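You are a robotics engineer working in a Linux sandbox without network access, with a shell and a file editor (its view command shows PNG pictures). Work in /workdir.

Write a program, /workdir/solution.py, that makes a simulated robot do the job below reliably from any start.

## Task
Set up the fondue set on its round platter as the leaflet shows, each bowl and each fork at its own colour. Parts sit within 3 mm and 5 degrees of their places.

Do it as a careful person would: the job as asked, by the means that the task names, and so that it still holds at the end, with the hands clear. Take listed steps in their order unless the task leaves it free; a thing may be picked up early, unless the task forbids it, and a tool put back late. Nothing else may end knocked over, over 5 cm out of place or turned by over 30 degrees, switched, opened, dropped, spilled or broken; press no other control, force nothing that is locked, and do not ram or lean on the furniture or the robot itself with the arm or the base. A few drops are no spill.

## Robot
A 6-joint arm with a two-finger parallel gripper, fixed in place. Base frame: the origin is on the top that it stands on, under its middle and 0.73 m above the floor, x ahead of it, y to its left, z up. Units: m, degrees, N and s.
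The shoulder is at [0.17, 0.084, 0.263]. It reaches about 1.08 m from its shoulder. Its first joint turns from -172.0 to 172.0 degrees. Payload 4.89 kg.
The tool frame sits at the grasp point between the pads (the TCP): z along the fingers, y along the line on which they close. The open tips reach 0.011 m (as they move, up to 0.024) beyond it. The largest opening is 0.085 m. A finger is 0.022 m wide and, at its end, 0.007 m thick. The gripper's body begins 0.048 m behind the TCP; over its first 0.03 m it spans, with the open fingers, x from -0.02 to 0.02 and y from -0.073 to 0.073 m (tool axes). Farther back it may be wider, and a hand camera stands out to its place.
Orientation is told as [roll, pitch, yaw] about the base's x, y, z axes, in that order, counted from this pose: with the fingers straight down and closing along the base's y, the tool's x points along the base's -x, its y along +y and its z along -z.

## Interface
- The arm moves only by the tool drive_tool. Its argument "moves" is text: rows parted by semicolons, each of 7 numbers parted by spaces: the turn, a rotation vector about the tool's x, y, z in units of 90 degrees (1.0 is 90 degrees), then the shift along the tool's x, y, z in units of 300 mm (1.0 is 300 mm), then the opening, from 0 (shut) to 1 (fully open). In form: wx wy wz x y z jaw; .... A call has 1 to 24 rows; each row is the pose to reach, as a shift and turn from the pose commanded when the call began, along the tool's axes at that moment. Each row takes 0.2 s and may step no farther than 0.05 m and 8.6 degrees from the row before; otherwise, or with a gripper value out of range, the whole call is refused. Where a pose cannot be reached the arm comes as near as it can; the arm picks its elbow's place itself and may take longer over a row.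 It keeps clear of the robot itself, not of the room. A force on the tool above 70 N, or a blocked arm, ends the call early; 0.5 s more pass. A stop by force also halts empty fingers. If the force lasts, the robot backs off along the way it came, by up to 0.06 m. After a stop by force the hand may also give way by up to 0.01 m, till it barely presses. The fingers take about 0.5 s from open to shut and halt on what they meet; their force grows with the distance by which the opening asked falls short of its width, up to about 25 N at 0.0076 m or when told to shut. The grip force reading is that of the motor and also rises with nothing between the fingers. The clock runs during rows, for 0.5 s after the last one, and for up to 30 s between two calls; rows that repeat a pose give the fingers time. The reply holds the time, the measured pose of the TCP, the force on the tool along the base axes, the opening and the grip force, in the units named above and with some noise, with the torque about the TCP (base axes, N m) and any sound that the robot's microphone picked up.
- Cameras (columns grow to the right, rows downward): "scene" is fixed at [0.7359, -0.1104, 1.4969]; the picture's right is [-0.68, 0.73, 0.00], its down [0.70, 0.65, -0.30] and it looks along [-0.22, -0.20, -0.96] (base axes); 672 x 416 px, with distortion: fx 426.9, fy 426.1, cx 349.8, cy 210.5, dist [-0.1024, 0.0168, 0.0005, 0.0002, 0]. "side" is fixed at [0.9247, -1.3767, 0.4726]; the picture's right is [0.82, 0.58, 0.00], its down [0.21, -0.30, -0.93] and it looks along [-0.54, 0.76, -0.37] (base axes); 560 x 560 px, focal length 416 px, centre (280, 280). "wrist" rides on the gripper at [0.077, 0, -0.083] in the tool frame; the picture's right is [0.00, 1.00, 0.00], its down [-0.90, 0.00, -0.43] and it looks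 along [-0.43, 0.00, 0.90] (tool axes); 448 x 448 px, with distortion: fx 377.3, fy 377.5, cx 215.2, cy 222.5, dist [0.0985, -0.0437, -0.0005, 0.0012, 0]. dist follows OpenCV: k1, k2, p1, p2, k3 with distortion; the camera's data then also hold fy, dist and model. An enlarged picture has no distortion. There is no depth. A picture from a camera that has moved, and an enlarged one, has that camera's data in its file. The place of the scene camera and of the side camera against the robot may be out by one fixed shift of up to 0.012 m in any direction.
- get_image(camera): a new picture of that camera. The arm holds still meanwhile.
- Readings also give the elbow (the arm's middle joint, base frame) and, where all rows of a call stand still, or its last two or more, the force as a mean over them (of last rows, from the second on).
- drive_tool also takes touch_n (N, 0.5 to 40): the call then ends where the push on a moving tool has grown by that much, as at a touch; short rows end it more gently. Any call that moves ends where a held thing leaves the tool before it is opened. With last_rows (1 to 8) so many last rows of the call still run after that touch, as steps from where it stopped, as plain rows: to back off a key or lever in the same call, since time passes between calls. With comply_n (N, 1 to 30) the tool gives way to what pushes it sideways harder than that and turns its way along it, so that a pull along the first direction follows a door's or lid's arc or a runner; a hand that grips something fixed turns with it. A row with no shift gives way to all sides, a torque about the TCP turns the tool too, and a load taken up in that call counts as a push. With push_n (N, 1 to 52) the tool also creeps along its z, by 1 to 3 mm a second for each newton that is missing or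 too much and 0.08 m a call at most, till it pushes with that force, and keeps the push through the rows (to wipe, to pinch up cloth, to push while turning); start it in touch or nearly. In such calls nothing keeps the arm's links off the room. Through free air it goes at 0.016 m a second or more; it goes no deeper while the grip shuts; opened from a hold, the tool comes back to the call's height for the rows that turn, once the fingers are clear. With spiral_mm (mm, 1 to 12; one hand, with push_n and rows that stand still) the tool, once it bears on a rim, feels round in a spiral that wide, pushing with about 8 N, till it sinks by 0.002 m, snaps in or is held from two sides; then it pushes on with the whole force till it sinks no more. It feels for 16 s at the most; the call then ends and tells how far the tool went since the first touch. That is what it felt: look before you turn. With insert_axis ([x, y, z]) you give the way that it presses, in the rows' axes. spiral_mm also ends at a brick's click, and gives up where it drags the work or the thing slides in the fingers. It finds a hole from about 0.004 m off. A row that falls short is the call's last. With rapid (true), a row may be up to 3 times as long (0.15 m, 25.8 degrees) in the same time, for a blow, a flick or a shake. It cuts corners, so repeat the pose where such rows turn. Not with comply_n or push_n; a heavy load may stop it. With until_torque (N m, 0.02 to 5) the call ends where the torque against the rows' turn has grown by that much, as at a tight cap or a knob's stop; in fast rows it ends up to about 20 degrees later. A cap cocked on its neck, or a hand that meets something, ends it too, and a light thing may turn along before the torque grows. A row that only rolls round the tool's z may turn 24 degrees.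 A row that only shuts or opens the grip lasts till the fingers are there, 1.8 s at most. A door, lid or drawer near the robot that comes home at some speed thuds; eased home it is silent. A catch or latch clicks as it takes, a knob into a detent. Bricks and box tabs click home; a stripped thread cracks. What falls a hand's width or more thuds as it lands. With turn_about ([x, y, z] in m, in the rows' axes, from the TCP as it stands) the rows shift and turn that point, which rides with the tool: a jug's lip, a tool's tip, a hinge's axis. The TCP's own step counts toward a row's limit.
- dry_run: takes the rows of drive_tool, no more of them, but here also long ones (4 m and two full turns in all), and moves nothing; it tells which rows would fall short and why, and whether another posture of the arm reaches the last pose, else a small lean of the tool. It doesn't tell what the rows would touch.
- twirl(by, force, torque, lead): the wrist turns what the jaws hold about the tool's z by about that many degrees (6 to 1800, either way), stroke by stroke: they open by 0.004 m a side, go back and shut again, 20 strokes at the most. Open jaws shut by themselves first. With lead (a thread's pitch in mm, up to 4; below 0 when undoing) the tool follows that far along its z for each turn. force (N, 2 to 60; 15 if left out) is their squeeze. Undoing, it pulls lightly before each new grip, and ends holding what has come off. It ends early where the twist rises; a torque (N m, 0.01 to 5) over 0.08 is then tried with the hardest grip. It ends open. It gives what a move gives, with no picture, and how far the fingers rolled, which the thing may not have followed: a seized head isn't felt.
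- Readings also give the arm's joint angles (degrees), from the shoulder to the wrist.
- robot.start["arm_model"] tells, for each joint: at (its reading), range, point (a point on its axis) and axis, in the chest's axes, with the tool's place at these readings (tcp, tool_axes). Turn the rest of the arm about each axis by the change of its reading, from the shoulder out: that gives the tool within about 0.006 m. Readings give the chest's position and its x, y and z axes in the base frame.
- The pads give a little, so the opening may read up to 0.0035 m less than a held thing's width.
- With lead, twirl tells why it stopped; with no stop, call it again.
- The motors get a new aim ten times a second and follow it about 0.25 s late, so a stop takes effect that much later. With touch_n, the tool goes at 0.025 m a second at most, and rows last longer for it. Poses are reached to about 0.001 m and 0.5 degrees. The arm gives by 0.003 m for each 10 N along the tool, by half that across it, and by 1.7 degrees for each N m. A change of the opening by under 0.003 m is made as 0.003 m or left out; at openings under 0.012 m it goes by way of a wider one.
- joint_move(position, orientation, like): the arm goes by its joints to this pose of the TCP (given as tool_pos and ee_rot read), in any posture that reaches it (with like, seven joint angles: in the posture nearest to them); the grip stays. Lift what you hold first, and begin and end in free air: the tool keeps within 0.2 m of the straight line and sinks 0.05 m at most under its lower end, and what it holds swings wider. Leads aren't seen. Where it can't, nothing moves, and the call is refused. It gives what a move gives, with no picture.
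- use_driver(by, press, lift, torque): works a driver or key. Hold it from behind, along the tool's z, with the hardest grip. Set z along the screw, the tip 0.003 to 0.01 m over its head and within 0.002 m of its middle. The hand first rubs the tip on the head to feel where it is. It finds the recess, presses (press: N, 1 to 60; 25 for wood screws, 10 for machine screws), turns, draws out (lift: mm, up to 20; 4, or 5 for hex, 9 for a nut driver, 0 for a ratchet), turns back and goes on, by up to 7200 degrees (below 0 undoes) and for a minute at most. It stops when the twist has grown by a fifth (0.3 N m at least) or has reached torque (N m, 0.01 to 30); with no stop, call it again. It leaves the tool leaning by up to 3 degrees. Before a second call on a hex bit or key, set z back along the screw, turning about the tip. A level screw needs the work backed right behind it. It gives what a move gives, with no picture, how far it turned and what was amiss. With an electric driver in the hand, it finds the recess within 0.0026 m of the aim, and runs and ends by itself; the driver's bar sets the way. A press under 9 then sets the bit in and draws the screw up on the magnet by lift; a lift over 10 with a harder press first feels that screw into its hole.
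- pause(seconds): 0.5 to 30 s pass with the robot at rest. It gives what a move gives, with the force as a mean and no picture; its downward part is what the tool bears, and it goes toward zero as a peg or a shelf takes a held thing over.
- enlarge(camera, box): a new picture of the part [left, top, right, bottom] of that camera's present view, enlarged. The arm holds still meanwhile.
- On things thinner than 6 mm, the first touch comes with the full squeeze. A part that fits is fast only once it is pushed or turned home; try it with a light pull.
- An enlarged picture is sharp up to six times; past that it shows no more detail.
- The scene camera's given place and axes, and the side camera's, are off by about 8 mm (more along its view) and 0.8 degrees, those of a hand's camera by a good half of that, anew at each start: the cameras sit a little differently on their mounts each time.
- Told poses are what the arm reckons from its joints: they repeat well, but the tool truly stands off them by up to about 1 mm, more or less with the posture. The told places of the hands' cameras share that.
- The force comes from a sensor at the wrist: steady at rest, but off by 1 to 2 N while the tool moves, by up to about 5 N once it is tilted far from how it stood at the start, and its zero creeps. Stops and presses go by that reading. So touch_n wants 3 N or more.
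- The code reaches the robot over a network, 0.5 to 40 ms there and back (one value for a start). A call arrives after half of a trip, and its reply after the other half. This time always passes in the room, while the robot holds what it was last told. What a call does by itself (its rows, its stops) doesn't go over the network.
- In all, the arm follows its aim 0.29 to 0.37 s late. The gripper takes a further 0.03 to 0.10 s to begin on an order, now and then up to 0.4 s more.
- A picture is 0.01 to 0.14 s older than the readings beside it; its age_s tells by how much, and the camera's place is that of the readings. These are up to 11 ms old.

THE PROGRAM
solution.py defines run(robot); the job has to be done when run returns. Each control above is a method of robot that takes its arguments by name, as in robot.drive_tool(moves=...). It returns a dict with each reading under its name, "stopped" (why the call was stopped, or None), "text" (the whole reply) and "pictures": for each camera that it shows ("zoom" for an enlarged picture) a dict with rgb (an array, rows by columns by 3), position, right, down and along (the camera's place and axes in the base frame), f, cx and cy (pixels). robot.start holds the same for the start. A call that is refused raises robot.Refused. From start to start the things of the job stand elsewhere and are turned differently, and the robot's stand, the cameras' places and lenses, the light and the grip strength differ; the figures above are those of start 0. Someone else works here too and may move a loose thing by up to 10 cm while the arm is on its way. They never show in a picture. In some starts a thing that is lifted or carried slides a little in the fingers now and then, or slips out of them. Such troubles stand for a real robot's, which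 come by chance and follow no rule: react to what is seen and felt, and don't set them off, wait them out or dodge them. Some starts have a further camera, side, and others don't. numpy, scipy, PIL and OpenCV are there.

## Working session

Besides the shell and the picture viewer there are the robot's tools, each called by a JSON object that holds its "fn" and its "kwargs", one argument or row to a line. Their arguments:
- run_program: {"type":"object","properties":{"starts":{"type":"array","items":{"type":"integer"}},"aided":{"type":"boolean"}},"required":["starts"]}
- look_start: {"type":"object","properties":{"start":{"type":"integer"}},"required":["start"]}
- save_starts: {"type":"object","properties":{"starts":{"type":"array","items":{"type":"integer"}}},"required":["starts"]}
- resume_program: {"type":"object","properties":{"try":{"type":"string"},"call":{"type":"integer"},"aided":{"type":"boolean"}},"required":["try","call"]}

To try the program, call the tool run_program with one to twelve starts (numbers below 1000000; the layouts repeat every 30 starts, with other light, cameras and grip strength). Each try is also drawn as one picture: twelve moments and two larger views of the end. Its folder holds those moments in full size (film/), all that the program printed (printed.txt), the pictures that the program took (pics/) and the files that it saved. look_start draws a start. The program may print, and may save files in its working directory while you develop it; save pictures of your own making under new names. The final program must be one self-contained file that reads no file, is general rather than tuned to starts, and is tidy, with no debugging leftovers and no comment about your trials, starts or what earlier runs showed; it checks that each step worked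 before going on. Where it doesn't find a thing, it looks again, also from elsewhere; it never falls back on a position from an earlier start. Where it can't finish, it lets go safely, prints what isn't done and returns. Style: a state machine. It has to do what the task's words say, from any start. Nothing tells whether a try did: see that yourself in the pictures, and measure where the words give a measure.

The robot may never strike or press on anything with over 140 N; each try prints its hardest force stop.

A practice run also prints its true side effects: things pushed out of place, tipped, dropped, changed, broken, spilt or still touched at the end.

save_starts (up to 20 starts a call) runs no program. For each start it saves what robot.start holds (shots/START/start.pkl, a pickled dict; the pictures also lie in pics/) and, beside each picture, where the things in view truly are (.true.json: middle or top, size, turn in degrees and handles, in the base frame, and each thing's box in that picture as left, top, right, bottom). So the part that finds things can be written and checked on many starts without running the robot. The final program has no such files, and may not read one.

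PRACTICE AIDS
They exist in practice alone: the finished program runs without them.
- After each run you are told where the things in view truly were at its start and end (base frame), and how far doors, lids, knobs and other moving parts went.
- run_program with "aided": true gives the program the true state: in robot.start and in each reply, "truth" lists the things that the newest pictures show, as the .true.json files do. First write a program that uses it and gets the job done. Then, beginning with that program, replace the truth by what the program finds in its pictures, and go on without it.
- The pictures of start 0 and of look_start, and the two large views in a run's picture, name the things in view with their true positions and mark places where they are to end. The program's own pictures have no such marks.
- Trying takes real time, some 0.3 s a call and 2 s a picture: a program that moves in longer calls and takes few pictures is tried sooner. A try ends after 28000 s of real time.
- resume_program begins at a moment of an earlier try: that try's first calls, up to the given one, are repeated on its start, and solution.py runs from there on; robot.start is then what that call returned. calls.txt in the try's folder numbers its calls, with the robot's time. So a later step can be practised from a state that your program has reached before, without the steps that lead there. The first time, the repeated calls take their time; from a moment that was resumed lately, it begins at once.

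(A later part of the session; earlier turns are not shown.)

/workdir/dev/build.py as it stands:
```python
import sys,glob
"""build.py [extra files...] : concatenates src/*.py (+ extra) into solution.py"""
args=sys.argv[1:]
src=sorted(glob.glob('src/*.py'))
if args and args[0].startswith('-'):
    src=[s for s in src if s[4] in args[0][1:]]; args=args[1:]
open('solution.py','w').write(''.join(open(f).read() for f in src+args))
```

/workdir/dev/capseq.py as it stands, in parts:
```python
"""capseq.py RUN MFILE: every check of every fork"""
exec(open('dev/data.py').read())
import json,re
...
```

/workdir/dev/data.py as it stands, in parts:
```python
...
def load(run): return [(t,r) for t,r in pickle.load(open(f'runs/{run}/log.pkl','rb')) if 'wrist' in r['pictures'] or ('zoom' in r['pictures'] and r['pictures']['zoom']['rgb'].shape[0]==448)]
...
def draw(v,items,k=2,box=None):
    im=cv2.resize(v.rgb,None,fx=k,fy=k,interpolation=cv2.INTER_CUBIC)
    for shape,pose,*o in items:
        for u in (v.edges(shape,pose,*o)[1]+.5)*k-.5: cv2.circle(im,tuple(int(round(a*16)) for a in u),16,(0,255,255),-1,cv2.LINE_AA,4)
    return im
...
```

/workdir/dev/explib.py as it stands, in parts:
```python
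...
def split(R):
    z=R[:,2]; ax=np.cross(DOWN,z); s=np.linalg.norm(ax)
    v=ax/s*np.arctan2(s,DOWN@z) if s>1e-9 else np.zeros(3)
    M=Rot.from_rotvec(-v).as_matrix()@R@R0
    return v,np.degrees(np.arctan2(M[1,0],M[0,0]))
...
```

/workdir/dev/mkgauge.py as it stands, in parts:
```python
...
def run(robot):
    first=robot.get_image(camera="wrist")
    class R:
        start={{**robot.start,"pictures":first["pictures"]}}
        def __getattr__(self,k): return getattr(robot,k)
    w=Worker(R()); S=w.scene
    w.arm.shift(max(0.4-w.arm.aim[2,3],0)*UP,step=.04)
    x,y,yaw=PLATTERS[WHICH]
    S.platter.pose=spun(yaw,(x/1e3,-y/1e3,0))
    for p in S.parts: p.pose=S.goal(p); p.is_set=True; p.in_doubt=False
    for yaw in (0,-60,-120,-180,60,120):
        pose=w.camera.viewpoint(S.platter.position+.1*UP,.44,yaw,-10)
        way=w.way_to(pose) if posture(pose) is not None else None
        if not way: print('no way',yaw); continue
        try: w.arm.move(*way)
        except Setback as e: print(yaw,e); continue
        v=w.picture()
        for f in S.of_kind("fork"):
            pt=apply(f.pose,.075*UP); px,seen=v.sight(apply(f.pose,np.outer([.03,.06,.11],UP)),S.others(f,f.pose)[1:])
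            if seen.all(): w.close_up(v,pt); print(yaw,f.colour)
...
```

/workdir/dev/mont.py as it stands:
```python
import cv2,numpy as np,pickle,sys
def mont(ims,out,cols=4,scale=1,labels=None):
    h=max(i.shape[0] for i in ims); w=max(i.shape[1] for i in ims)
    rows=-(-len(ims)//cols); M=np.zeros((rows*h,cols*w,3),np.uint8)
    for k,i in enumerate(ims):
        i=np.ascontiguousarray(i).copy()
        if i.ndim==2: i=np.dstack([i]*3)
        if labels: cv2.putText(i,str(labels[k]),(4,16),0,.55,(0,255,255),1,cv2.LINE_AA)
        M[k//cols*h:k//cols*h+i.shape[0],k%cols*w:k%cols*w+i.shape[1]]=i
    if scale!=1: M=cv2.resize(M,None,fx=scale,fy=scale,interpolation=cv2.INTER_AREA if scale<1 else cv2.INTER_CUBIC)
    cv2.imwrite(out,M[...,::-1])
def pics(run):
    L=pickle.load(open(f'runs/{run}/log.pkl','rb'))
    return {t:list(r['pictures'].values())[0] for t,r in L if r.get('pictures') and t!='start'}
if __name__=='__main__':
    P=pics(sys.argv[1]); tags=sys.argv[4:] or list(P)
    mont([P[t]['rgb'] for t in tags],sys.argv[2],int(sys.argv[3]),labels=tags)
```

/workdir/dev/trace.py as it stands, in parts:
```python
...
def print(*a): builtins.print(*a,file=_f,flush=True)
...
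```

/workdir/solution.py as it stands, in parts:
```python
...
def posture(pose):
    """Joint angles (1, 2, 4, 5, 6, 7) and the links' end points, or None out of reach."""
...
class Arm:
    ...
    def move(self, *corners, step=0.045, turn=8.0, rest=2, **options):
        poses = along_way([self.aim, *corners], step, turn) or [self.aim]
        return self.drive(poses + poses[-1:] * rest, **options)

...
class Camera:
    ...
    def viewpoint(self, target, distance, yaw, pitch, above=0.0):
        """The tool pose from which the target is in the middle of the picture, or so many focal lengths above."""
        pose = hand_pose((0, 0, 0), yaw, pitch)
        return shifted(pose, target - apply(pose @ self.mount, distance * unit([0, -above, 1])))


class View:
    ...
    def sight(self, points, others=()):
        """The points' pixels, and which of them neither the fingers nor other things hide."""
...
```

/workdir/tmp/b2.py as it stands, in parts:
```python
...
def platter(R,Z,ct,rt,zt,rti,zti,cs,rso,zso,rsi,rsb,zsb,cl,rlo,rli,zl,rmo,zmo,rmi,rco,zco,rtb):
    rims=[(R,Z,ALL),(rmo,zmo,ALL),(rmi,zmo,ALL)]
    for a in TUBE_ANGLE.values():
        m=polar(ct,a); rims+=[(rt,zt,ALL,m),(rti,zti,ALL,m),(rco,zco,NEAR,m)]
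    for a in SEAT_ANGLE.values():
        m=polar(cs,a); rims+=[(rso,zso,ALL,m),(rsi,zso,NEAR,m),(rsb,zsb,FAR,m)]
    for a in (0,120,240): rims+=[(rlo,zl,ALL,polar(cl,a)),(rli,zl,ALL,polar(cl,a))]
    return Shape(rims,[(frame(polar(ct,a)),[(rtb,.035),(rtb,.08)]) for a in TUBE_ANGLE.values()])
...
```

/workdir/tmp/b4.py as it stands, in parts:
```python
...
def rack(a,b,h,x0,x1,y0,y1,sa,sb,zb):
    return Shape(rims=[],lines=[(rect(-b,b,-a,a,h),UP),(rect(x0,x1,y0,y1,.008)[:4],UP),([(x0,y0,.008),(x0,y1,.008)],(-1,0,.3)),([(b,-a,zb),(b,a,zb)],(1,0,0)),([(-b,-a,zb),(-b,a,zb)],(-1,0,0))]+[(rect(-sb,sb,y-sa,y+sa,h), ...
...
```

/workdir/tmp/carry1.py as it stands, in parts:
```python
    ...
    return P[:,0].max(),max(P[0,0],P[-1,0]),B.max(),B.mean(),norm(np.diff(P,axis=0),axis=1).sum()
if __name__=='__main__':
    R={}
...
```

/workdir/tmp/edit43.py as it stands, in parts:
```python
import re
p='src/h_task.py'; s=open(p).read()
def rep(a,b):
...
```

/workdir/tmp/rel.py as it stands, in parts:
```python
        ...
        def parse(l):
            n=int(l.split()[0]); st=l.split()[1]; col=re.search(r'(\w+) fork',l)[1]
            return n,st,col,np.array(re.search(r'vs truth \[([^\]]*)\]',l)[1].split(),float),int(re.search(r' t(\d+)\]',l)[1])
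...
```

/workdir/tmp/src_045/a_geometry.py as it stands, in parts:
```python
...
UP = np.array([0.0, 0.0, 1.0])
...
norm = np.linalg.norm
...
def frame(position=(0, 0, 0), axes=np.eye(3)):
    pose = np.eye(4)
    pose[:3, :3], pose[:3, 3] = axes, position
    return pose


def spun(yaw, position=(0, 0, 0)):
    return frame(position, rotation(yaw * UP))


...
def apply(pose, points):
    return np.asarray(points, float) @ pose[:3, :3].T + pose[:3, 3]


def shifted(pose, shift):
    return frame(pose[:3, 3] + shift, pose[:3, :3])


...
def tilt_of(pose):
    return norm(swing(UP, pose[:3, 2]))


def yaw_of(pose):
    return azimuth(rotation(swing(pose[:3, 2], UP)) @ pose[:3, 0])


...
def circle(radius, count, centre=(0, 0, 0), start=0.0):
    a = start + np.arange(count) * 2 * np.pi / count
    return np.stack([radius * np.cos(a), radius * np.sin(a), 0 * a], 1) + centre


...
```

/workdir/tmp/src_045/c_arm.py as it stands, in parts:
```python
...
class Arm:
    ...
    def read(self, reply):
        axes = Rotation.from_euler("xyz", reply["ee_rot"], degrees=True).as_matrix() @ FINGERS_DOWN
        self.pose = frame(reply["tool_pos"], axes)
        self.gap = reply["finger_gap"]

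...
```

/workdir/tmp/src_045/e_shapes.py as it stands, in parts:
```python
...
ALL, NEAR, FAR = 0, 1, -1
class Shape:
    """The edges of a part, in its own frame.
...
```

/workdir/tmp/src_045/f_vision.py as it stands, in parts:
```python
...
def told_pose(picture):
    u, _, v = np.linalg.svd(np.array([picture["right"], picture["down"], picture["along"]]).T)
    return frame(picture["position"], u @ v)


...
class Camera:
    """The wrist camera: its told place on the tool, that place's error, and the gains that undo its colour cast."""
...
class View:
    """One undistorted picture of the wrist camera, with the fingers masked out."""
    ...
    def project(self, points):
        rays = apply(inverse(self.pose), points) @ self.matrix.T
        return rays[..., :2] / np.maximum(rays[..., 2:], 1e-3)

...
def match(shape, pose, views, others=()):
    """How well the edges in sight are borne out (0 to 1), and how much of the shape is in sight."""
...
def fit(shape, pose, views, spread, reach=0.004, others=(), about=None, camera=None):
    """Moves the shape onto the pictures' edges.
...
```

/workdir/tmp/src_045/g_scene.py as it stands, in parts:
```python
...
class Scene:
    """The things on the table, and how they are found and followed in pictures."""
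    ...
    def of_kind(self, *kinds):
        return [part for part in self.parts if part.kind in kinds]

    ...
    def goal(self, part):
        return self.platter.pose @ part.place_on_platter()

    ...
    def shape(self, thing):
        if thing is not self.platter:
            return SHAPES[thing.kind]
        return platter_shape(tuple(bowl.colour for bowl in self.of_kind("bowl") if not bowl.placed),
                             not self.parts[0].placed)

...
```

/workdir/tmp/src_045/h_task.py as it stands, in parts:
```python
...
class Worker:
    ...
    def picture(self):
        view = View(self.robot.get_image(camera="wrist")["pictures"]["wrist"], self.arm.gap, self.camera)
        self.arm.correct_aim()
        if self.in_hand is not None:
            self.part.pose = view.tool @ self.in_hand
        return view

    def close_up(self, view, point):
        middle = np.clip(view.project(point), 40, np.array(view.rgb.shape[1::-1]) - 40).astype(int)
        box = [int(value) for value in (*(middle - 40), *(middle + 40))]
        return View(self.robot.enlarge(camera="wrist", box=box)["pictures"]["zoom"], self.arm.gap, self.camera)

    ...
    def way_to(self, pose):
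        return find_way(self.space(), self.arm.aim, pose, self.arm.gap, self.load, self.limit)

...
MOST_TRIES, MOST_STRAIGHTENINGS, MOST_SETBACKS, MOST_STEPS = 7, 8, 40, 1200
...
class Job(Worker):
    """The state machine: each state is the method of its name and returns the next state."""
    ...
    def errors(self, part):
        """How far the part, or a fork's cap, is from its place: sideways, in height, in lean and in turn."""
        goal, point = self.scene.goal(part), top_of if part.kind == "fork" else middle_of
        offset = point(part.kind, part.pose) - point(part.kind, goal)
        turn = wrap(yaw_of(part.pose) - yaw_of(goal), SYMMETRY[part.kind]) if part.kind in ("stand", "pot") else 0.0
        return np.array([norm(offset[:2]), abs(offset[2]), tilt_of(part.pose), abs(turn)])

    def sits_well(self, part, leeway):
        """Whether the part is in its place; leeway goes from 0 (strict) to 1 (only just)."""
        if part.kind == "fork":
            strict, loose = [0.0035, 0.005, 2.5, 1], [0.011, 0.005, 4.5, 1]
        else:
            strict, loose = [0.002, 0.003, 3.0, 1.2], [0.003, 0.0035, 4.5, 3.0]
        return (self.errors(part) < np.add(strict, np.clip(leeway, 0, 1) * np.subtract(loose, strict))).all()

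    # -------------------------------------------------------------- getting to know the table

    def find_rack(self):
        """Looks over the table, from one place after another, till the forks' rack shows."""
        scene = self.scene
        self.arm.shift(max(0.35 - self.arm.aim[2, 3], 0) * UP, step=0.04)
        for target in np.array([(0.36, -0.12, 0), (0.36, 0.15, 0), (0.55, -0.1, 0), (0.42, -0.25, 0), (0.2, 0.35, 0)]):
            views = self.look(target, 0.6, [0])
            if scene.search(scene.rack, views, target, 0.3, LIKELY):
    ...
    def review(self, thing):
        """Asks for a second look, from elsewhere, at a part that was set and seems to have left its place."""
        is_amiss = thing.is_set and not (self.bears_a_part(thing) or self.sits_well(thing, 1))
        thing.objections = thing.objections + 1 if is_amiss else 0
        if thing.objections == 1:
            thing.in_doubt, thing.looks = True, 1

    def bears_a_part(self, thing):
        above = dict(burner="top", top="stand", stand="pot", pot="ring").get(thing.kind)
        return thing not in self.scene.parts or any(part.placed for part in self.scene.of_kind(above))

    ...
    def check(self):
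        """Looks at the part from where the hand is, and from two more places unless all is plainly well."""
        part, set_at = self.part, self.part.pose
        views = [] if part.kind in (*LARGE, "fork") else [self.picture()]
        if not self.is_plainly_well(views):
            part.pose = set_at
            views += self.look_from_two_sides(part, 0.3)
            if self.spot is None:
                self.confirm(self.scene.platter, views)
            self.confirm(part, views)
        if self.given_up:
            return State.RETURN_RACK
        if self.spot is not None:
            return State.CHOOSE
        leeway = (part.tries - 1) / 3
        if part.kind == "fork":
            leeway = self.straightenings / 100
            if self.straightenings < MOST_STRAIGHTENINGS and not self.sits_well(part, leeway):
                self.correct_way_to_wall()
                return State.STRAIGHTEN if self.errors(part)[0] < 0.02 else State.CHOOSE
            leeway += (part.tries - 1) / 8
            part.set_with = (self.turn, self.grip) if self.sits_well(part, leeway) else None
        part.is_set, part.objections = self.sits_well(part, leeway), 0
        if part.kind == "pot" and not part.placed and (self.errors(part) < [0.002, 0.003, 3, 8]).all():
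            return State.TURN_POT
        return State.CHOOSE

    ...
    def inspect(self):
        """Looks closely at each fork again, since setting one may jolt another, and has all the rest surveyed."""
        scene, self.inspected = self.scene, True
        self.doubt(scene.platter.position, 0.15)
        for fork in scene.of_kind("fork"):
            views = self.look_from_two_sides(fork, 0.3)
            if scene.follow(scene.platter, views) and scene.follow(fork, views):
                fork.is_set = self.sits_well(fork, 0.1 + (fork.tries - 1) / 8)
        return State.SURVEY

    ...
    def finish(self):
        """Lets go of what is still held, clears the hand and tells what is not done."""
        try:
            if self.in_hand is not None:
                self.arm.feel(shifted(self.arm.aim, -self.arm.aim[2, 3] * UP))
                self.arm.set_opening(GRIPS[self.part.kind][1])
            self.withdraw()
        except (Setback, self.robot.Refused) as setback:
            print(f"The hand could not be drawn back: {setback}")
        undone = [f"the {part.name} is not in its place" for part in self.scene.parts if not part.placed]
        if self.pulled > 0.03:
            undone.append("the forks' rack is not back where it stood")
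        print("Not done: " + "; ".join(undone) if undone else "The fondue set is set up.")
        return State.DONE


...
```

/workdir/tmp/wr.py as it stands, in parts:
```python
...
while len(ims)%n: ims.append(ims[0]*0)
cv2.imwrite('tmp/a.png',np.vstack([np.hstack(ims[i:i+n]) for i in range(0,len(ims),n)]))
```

```bash
cd /workdir && cat > dev/gauge.py <<'E'
"""gauge.py DIR MFILE [N]: each fork's middle against its own tube, both seen in the same enlarged pictures"""
exec(open('dev/data.py').read())
import json
MOUNT=told_pose(dict(position=[0.077,0,-0.083],right=[0,1,0],down=[-.9,0,-.43],along=[-.43,0,.9]))
TUBE=Shape(rims=[(0.0072,0.0595,ALL),(0.0039,0.0590,ALL)],bodies=[(frame(),[(0.007,0.013),(0.007,0.058)])])
SHAFT=Shape(rims=[(0.0042,0.142,NEAR)],bodies=[(frame(),[(0.0017,0.066),(0.0017,0.132)])])
def gauge(d,f,show=None):
    num=lambda f:int(f.split('/')[-1].split('_')[0])
    files=sorted(glob.glob(d+'/pics/*_wrist.json')+glob.glob(d+'/pics/*_zoom.json'),key=num); cam=Camera(MOUNT)
    def V(x): return View({**json.load(open(x)),'rgb':cv2.imread(x[:-4]+'png')[...,::-1]},.03,cam)
    end=spun(f[1][2],(f[1][0]/1e3,-f[1][1]/1e3,0)); S=Scene(); S.rack.pose=spun(0,(.3,0,0)); S.platter.pose=end
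    def is_gauge(x):
        p=json.load(open(x)); return abs(p['along'][2]+.815)<.01 and abs(p['position'][2]-.4575)<.004
    tail=[x for x in files[-60:] if is_gauge(x)]
    wide=[V(x) for x in tail if 'wrist' in x]; zoom=[V(x) for x in tail if 'zoom' in x]
    for p in S.parts: p.pose=S.goal(p); p.is_set=True; p.in_doubt=False
    others=[(p.kind,p.pose) for p in S.parts]
    S.platter.pose=fit(S.shape(S.platter),end,wide,[.002,.002,1e-4,.01,.01,1],.005,others,camera=cam)
    out={}; ims=[]
    for fork in S.of_kind('fork'):
        g=S.goal(fork); at=apply(g,.075*UP)
        vs=[v for v in zoom if norm(v.project(at)-224)<45]; good=[]
        for v in vs:
            oth=[(p.kind,S.goal(p)) for p in S.parts if p is not fork and p.kind!='bowl']
            t=fit(TUBE,g,[v],[.002,.002,1e-5,1e-3,1e-3,1e-3],.0025,oth)
            if match(TUBE,t,[v],oth)[0]>.5: v.told=shifted(v.told,(g-t)[:3,3]); good.append(v)
        if len(good)<2: out[fork.colour]=None; continue
        cand=[fit(SHAFT,shifted(g,s),good,[.003,.003,1e-4,1.5,1.5,1e-3],r,oth,frame(apply(g,.1*UP))) for s in [np.zeros(3),*circle(.0022,8)] for r in (.001,)]
        p=max(cand,key=lambda p:match(SHAFT,p,good,oth)[0]); p=fit(SHAFT,p,good,[.003,.003,1e-4,1.5,1.5,1e-3],.001,oth,frame(apply(g,.1*UP)))
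        off=lambda z:(apply(p,z*UP)-apply(g,z*UP))[:2]*1e3
        res=[]
        for v in good:
            q=fit(SHAFT,p,[v],[.001,.001,1e-5,.5,.5,1e-3],.001,oth,frame(apply(g,.1*UP)))
            res.append(norm((apply(q,.115*UP)-apply(p,.115*UP))[:2])*1e3)
            ims.append(draw(v,[(TUBE,g,oth),(SHAFT,p,oth)],1))
        out[fork.colour]=dict(mid=off(.115),mouth=off(.06),cap=off(.23),tip=off(0),tilt=tilt_of(p),n=len(good),res=max(res),m=match(SHAFT,p,good,oth)[0],place=g[:2,3]*1e3,yaw=yaw_of(S.platter.pose))
    if show: mont(ims,show,6,.7)
    return out
if __name__=='__main__':
    M={int(l.split('|')[0]):[np.array(x.split(),float) for x in l.split('|')] for l in open(sys.argv[2])}
    start=int(sys.argv[1].split('start')[1]); f=M[start]; order=['red','yellow','green','blue','white']
    for c,r in gauge(sys.argv[1],f,'tmp/a.png').items():
        if r is None: print(c,'--'); continue
        tr=f[8+2*order.index(c)]*[1,-1]-(r['place']+r['mid']) if c in order else None
        print('%-7s middle %.2f'%(c,norm(r['mid'])),r['mid'],'mouth %.2f tip %.2f cap %.2f tilt %.2f views %d res %.2f match %.2f'%(norm(r['mouth']),norm(r['tip']),norm(r['cap']),r['tilt'],r['n'],r['res'],r['m']),'truth minus gauge',tr)
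E
python3 dev/gauge.py runs/046_start235 tmp/m045.txt
```

```text
red     middle 2.51 [ 2.51 -0.01] mouth 2.05 tip 1.56 cap 3.47 tilt 0.48 views 3 res 0.24 match 0.78 truth minus gauge [-2.17  1.38]
purple  middle 2.36 [ 2.36 -0.05] mouth 1.87 tip 1.35 cap 3.42 tilt 0.54 views 3 res 0.51 match 0.79 truth minus gauge None
white   middle 2.61 [ 2.6  -0.25] mouth 2.28 tip 1.91 cap 3.33 tilt 0.36 views 3 res 0.54 match 0.80 truth minus gauge [-1.28  1.34]
blue    middle 2.75 [2.75 0.17] mouth 2.13 tip 1.45 cap 4.07 tilt 0.66 views 3 res 0.35 match 0.80 truth minus gauge [-1.54  2.29]
yellow  middle 2.65 [2.64 0.12] mouth 1.69 tip 0.69 cap 4.66 tilt 1.01 views 2 res 0.20 match 0.75 truth minus gauge [-2.42  1.62]
green   middle 2.41 [2.41 0.17] mouth 1.82 tip 1.18 cap 3.67 tilt 0.63 views 3 res 0.17 match 0.81 truth minus gauge [-1.75  2.61]
```

View /workdir/tmp/a.png

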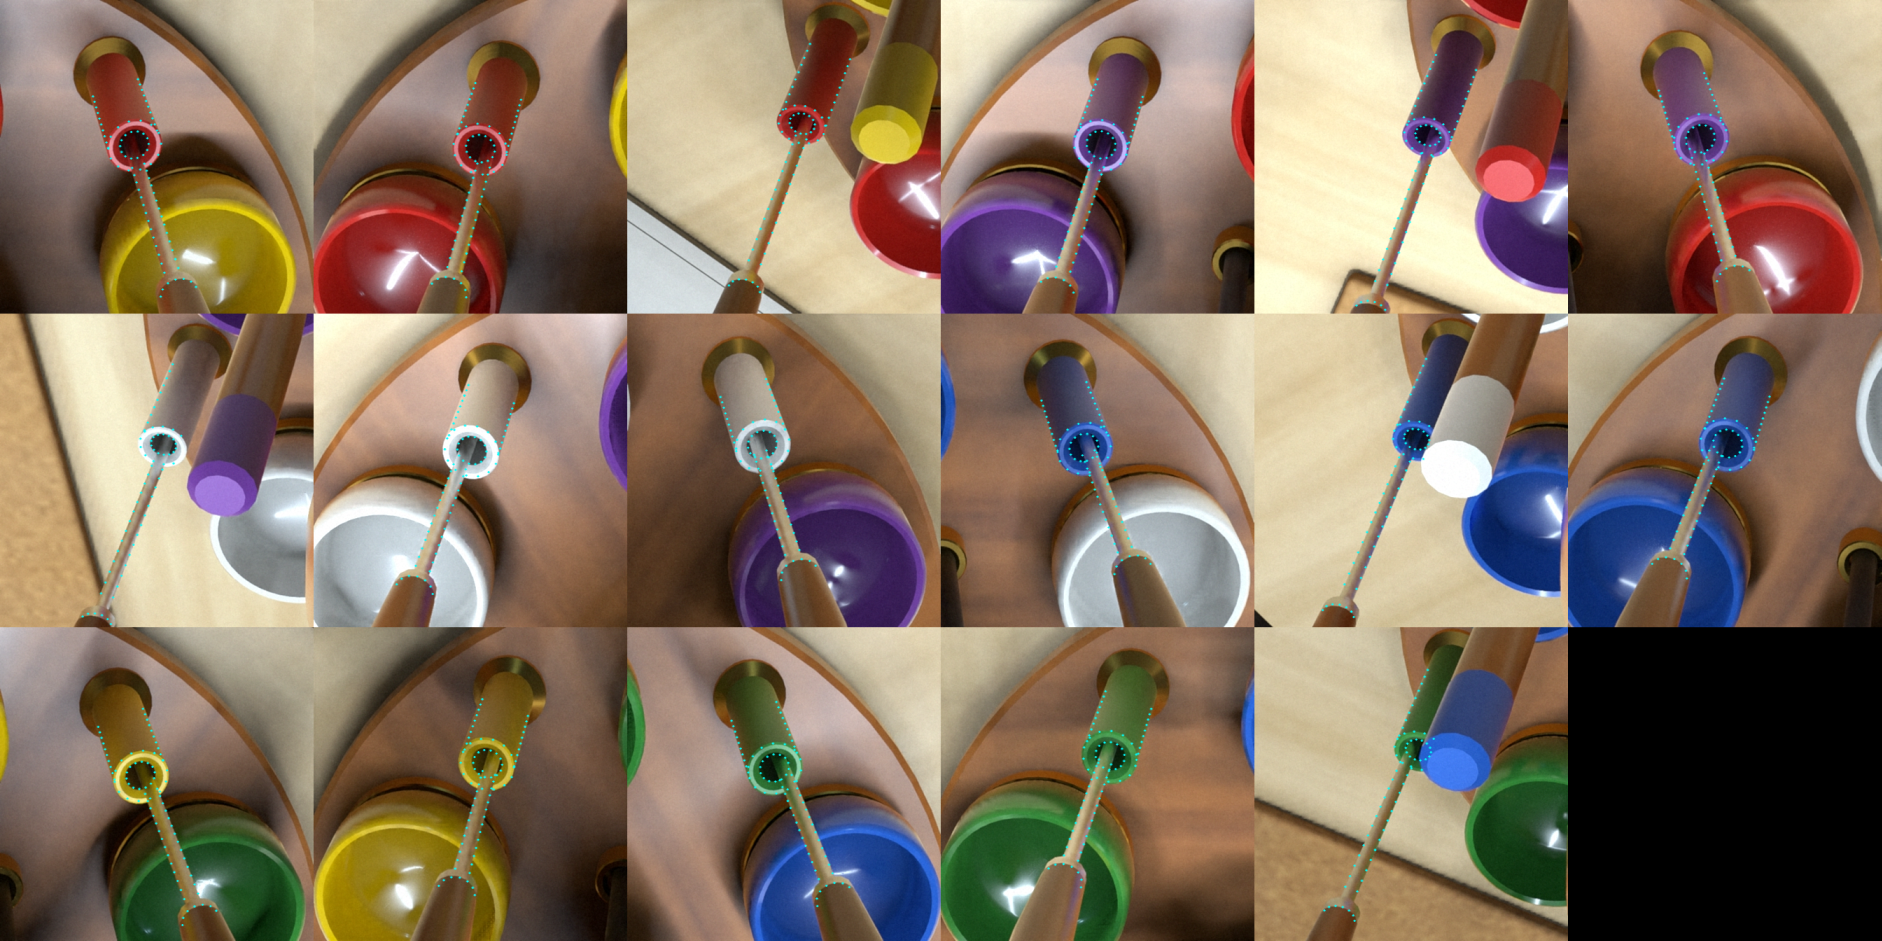

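```bash
cd /workdir && python3 dev/build.py && cmp solution.py tmp/solution_045.py && cat dev/capseq.py && for s in 222 224 227 229 234 235 236 237 238 239 240 241; do echo -n "$s:$(wc -l < runs/045_start$s/calls.txt) "; done
```

```text
"""capseq.py RUN MFILE: every check of every fork"""
exec(open('dev/data.py').read())
import json,re
MOUNT=told_pose(dict(position=[0.077,0,-0.083],right=[0,1,0],down=[-.9,0,-.43],along=[-.43,0,.9]))
out=[]
for line in open(sys.argv[2]):
    f=[np.array(x.split(),float) for x in line.split('|')]; start=int(f[0][0])
    d=f'runs/{sys.argv[1]}_start{start}/pics/'
    files=sorted(glob.glob(d+'*_wrist.json'),key=lambda f:int(f.split('/')[-1].split('_')[0]))
    num=[int(x.split('/')[-1].split('_')[0]) for x in files]
    P=[json.load(open(x)) for x in files]; cam=Camera(MOUNT)
    def V(i,gap): return View({**P[i],'rgb':cv2.imread(files[i][:-4]+'png')[...,::-1]},gap,cam)
    S=Scene(); end=spun(f[1][2],(f[1][0]/1e3,-f[1][1]/1e3,0)); S.rack.pose=spun(0,(.3,0,0))
    early=[V(i,.085) for i in range(4,11)]
    S.platter.pose=None; S.search(S.platter,early[:1],end[:3,3],.15,LIKELY) or S.search(S.platter,early[1:2],end[:3,3],.15,LIKELY)
    if S.platter.pose is None: print(start,'no platter'); continue
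    early=[v for v in early if S.rate(S.platter,S.platter.pose,[v])[1]>.5]
    S.calibrate(cam,early)
    S.platter.pose=end
    for p in S.parts: p.pose=S.goal(p); p.is_set=True; p.in_doubt=False
    S.platter.in_doubt=False
    for colour in TUBE_ANGLE:
        fork=[p for p in S.of_kind('fork') if p.colour==colour][0]; top=top_of('fork',end@fork.place_on_platter())
        def aimed(p):
            r=top-p['position']; a=np.array(p['along']); return .12<r@a<.3 and norm(r-(r@a)*a)<.016 and a[2]<-.7
        idx=[i for i,p in enumerate(P) if aimed(p)]; pairs=[]
        for a,b in zip(idx,idx[1:]):
            if b==a+1 and np.array(P[a]['right'])@P[b]['right']<.8 and num[b]-num[a]<7 and (not pairs or pairs[-1][1]!=a): pairs.append((a,b))
        row=[]; R=None
        for k,(a,b) in enumerate(pairs):
            kind='S' if k and pairs[k-1][1]==a-1 else 'I'
            if kind=='I':
                T=told_pose(P[a-1])@inverse(MOUNT); yy=unit(T[:3,1]*[1,1,0]); R=np.array([[yy[1],-yy[0],0],yy,[0,0,1]])
            vs=[V(i,GRIPS['fork'][1]) for i in (a,b)]
            S.platter.pose=end; okp=S.follow(S.platter,vs); fork.pose=S.goal(fork); ok=S.follow(fork,vs)
            cap=R@(top_of('fork',fork.pose)-top_of('fork',S.goal(fork)))*1e3
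            row.append(f"{kind}({cap[0]:.1f},{cap[1]:.1f}){'' if ok else '!'}"); out.append((start,colour,kind,ok,cap,wrap(azimuth(R[1])-yaw_of(end),360),num[a]))
        fork.pose=S.goal(fork)
        print(start,colour[:2],'%4.0f'%wrap(azimuth(R[1])-yaw_of(end),360) if R is not None else '',' '.join(row),flush=True)
pickle.dump(out,open(f'tmp/capseq{sys.argv[1]}.pkl','wb'))
222:990 224:688 227:801 229:753 234:761 235:724 236:971 237:933 238:1128 239:877 240:910 241:708 
```

```bash
cd /workdir && time python3 dev/capseq.py 045 tmp/m045.txt > tmp/capseq045.txt 2>&1; awk 'NF>13' tmp/capseq045.txt; python3 - <<'E'
import pickle,numpy as np
o=pickle.load(open('tmp/capseq045.pkl','rb'))
for kind in 'IS':
    c=np.array([np.hypot(*r[4][:2]) if r[3] else 20 for r in o if r[2]==kind])
    print(kind,len(c),np.histogram(c,[0,2,3,3.5,4,4.5,5,6,8,11,99])[0])
E
```

```text
235 gr -139 I(15.4,0.8) S(15.6,0.6) S(14.7,-0.3) S(12.2,-6.2) S(-11.0,-4.6) S(12.4,-5.5) S(4.8,8.4) S(9.3,-6.4) S(13.3,-3.9) I(-2.9,0.7) I(-2.9,2.1)
236 re -160 I(-9.5,0.9) S(16.9,0.5) I(16.6,-0.2) S(-16.8,-0.7) S(16.7,-0.4) S(-4.5,-0.4) S(-3.5,-1.1) S(17.1,-1.0) S(-8.2,-0.2) S(-14.3,0.9) S(-14.1,1.2) I(-4.5,1.0) S(15.4,-6.0) S(-2.8,0.8) I(15.0,-7.3) I(-10.4,1.7) S(-0.7,1.1) I(-1.2,1.2)
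237 gr -137 I(15.9,0.9) S(15.9,0.6) S(15.9,0.7) S(-7.8,1.5) S(-2.4,3.3) S(-3.7,2.1) S(-9.1,-0.9) S(-3.7,4.4) S(13.6,4.2) I(-5.3,-1.5) S(-16.9,-4.4) S(-1.9,-3.1) S(-10.3,-2.5) S(-2.8,1.7) I(-0.8,2.1) I(-1.3,1.6)
238 re -156 I(16.2,4.5) S(-7.9,3.5) S(-9.3,-1.8) S(-0.1,-4.1) S(-11.0,-3.6) S(-13.8,-2.0) S(-9.3,-7.7) S(-9.9,-3.0) S(-15.1,-2.9) I(-7.7,5.2) S(-9.1,3.0) S(-9.6,2.7) S(15.0,-6.2) S(-16.0,5.0) S(0.9,4.2) S(-8.7,6.8) S(15.9,-4.9) S(-4.8,1.6) I(-3.8,-0.1) S(16.7,-0.2) S(-4.3,0.1) S(-3.6,-4.6) S(16.6,0.0) S(-3.7,0.2) I(-3.7,1.8)
239 pu -157 I(16.6,-0.1) S(-3.9,-0.5) S(16.7,-0.2) S(16.7,-0.1) S(-8.7,1.8) S(16.7,-0.3) S(-3.2,-0.6) I(-15.2,6.8) I(13.0,10.4) S(-0.2,-0.5) I(1.8,-0.6)
I 213 [28 16 63 41 13  4  3  0  4 41]
S 165 [ 6  8 36 19  7  6  4  2 15 62]
real	4m12.835s
user	4m13.599s
sys	0m2.339s
```

```bash
cd /workdir && awk '{print $1,$2,$3,NF-3}' tmp/capseq045.txt | paste - - - - - - ; cat src/d_grasp.py
```

```text
222 re -143 9	222 pu -156 5	222 wh -162 4	222 bl -154 7	222 ye -143 7	222 gr -140 8
224 re -142 3	224 pu -153 2	224 wh -159 2	224 bl -153 3	224 ye -142 9	224 gr -138 2
227 re -134 9	227 pu -156 3	227 wh -161 4	227 bl -154 4	227 ye -142 3	227 gr -138 7
229 re -136 2	229 pu -157 7	229 wh -161 4	229 bl -155 3	229 ye -144 4	229 gr -141 3
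234 re -156 8	234 pu -159 3	234 wh -164 5	234 bl -157 3	234 ye -145 3	234 gr -143 3
235 re -153 2	235 pu -154 2	235 wh -159 3	235 bl -153 2	235 ye -142 3	235 gr -139 11
236 re -160 18	236 pu -154 5	236 wh -159 3	236 bl -153 3	236 ye -142 3	236 gr -138 4
237 re -137 3	237 pu -153 4	237 wh -159 4	237 bl -153 3	237 ye -141 5	237 gr -137 16
238 re -156 25	238 pu -158 2	238 wh -163 4	238 bl -156 6	238 ye -145 7	238 gr -143 3
239 re -141 4	239 pu -157 11	239 wh -162 3	239 bl -155 5	239 ye -144 5	239 gr -141 8
240 re -141 5	240 pu -157 7	240 wh -162 4	240 bl -155 8	240 ye -144 9	240 gr -141 4
241 re -163 4	241 pu -159 4	241 wh -164 3	241 bl -156 5	241 ye -145 6	241 gr -142 3


# ------------------------------------------------------------------ choosing how to hold a part

# Width between the pads, opening on the way in, and the lowest level the finger tips may reach.
GRIPS = dict(burner=(0.058, 0.070, 0.011), top=(0.031, 0.046, 0.0115), bowl=(0.058, 0.070, 0.013),
             stand=(0.014, 0.034, 0.062), pot=(0.0065, 0.026, 0.060), ring=(0.055, 0.072, 0.0165),
             fork=(0.012, 0.025, 0.198))
APPROACH = 0.06


def grips_for(kind):
    """Tool poses in the part's frame that hold it, with a cost for being unsteady or hard to watch."""
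    width, _, floor = GRIPS[kind]
    pitches = dict(fork=(8, 15), ring=(15, 25, 35, 45, 52)).get(kind, (15, 25, 35, 45))
    yaws = dict(fork=(90, 270), ring=range(0, 360, 6)).get(kind, range(0, 360, 15))
    for pitch in (0, *pitches, *np.negative(pitches)):
        lean = np.radians(pitch)
        height = floor + finger_reach(width) * np.cos(lean) + 0.011 * abs(np.sin(lean))
        cost = abs(pitch) / 45 + max(-pitch, 0) / 20
        for yaw in yaws:
            if kind not in ("stand", "pot"):
                yield hand_pose(height * UP, yaw, pitch), cost
            elif kind == "stand" or abs(wrap(yaw)) > 40:
                for side in (90, -90):
                    hides_handle = kind == "pot" and not 0 < wrap(yaw) * side / 90 < 65
                    rim = LEG_CIRCLE if kind == "stand" else 0.061
                    yield hand_pose(polar(rim, yaw, height), yaw + side, pitch), cost + hides_handle


def backed_off(pose, distance):
    return shifted(pose, -distance * pose[:3, 2])


def room_to_work(space, pose, opening, rise):
    """Room for going in to the pose, opening or shutting there, and lifting."""
    poses = [pose, backed_off(pose, 0.02), backed_off(pose, APPROACH), shifted(pose, rise / 2 * UP),
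             shifted(pose, rise * UP)]
    return space.room(poses, opening, give_up=0.0)


def choose_release(space, kind, in_hand, goal, present):
    """Of the turns that leave the goal the same, the one with good room and little turning: score and turn."""
    best = (-np.inf, None)
    present_yaw = lean_and_yaw(present)[1]
    for turn in range(0, 360, SYMMETRY[kind] or 15):
        pose = goal @ spun(turn) @ inverse(in_hand)
        room = room_to_work(space, pose, GRIPS[kind][1], 0.07)
        askew = kind == "fork" and turn % 90 != 0
        score = min(room, 0.012) / 0.003 - abs(lean_and_yaw(pose)[1] - present_yaw) / 240 - askew
        if room > 0 and score > best[0]:
            best = (score, turn)
    return best


def choose_grip(space, thing, goal, present):
    """The grip that leaves the most room both where the part is and where it is to go: score and grip."""
    present_yaw = lean_and_yaw(present)[1]
    ranked = []
    for grip, cost in grips_for(thing.kind):
        pose = thing.pose @ grip
        room = room_to_work(space, pose, GRIPS[thing.kind][1], 0.07)
        if room > 0:
            cost += abs(lean_and_yaw(pose)[1] - present_yaw) / 480
            cost += 0.8 * sum(norm(pose[:3, :3] - axes) < 0.3 for axes in thing.failed_grips)
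            ranked.append((min(room, 0.012) / 0.003 - cost, grip))
    best, best_score = None, -np.inf
    for score, grip in sorted(ranked, key=lambda entry: -entry[0])[:80]:
        if score + 4 <= best_score + 0.15:
            break
        score += choose_release(space, thing.kind, inverse(grip), goal, thing.pose @ grip)[0]
        if score > best_score:
            best, best_score = grip, score
    return best_score, best
```

```bash
cd /workdir && python3 - <<'E'
p='src/h_task.py'; s=open(p).read()
def rep(a,b):
    global s
    assert s.count(a)==1,a
    s=s.replace(a,b)
rep("""[0.0035, 0.005, 2.5, 1], [0.011, 0.005, 4.5, 1]""","""[0.0035, 0.005, 2.5, 1], [0.0048, 0.005, 2.5, 1]""")
rep("""np.clip(leeway, 0, 1) * np.subtract(loose, strict))).all()
""","""np.clip(leeway, 0, 1) * np.subtract(loose, strict))).all()

    def sits_roughly(self, part):
        \"\"\"Whether the part is in its place, as far as a look from afar can tell.\"\"\"
        return (self.errors(part) < [0.011, 0.005, 4.5, 1]).all() if part.kind == "fork" else self.sits_well(part, 1)

    def may_stay(self, part, leeway):
        \"\"\"Whether to leave the part be: at its last tries, a fork that leans a little does not hold up the rest.\"\"\"
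        return self.sits_well(part, leeway) or (part.tries >= MOST_TRIES - 1 and self.sits_roughly(part))
""")
rep("""(self.bears_a_part(thing) or self.sits_well(thing, 1))""","""(self.bears_a_part(thing) or self.sits_roughly(thing))""")
rep("""            leeway = self.straightenings / 100
""","""            leeway = min(leeway + self.straightenings / 18, 0.8)
""")
rep("""            leeway += (part.tries - 1) / 8
            part.set_with = (self.turn, self.grip) if self.sits_well(part, leeway) else None
        part.is_set, part.objections = self.sits_well(part, leeway), 0
""","""            part.set_with = (self.turn, self.grip) if self.may_stay(part, leeway) else None
        part.is_set, part.objections = self.may_stay(part, leeway), 0
""")
rep("""self.sits_well(fork, 0.1 + (fork.tries - 1) / 8)""","""self.may_stay(fork, 0.6 + (fork.tries - 1) / 3)""")
rep("""for part in self.scene.parts if not part.placed]
        if self.pulled > 0.03:""","""for part in self.scene.parts if not part.placed]
        undone += [f"the {fork.name} leans in its tube" for fork in self.scene.of_kind("fork")
                   if fork.placed and not self.sits_well(fork, 1)]
        if self.pulled > 0.03:""")
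open(p,'w').write(s)
E
cat > dev/gauge_tail.py <<'E'


def run(robot):
    w = Job(robot); w.run(); S = w.scene
    if S.platter.pose is None: return
    print('OWN', [(f.colour, round(1e3 * w.errors(f)[0], 2), f.tries) for f in S.of_kind("fork") if f.pose is not None], 'steps', w.steps)
    for yaw in (0, -60, -120, -180, 60, 120):
        pose = w.camera.viewpoint(S.platter.position + .1 * UP, .44, yaw, -10)
        way = w.way_to(pose) if posture(pose) is not None else None
        if not way: continue
        try: w.arm.move(*way)
        except Setback: continue
        v = w.picture()
        for f in S.of_kind("fork"):
            g = S.goal(f)
            if v.sight(apply(g, np.outer([.03, .06, .11], UP)), S.others(f, g)[1:])[1].all(): w.close_up(v, apply(g, .075 * UP))
E
python3 dev/build.py && cp solution.py tmp/solution_047.py && rm -rf tmp/src_047 && cp -r src tmp/src_047 && diff tmp/solution_045.py solution.py; awk 'length>120' solution.py | wc -l
python3 dev/build.py dev/gauge_tail.py && python3 -c "import ast;ast.parse(open('solution.py').read())"
```

```text
1511c1511
<             strict, loose = [0.0035, 0.005, 2.5, 1], [0.011, 0.005, 4.5, 1]
---
>             strict, loose = [0.0035, 0.005, 2.5, 1], [0.0048, 0.005, 2.5, 1]
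1515a1516,1523
>     def sits_roughly(self, part):
>         """Whether the part is in its place, as far as a look from afar can tell."""
>         return (self.errors(part) < [0.011, 0.005, 4.5, 1]).all() if part.kind == "fork" else self.sits_well(part, 1)
> 
>     def may_stay(self, part, leeway):
>         """Whether to leave the part be: at its last tries, a fork that leans a little does not hold up the rest."""
>         return self.sits_well(part, leeway) or (part.tries >= MOST_TRIES - 1 and self.sits_roughly(part))
> 
1579c1587
<         is_amiss = thing.is_set and not (self.bears_a_part(thing) or self.sits_well(thing, 1))
---
>         is_amiss = thing.is_set and not (self.bears_a_part(thing) or self.sits_roughly(thing))
1930c1938
<             leeway = self.straightenings / 100
---
>             leeway = min(leeway + self.straightenings / 18, 0.8)
1934,1936c1942,1943
<             leeway += (part.tries - 1) / 8
<             part.set_with = (self.turn, self.grip) if self.sits_well(part, leeway) else None
<         part.is_set, part.objections = self.sits_well(part, leeway), 0
---
>             part.set_with = (self.turn, self.grip) if self.may_stay(part, leeway) else None
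>         part.is_set, part.objections = self.may_stay(part, leeway), 0
1985c1992
<                 fork.is_set = self.sits_well(fork, 0.1 + (fork.tries - 1) / 8)
---
>                 fork.is_set = self.may_stay(fork, 0.6 + (fork.tries - 1) / 3)
2028a2036,2037
>         undone += [f"the {fork.name} leans in its tube" for fork in self.scene.of_kind("fork")
>                    if fork.placed and not self.sits_well(fork, 1)]
0
```

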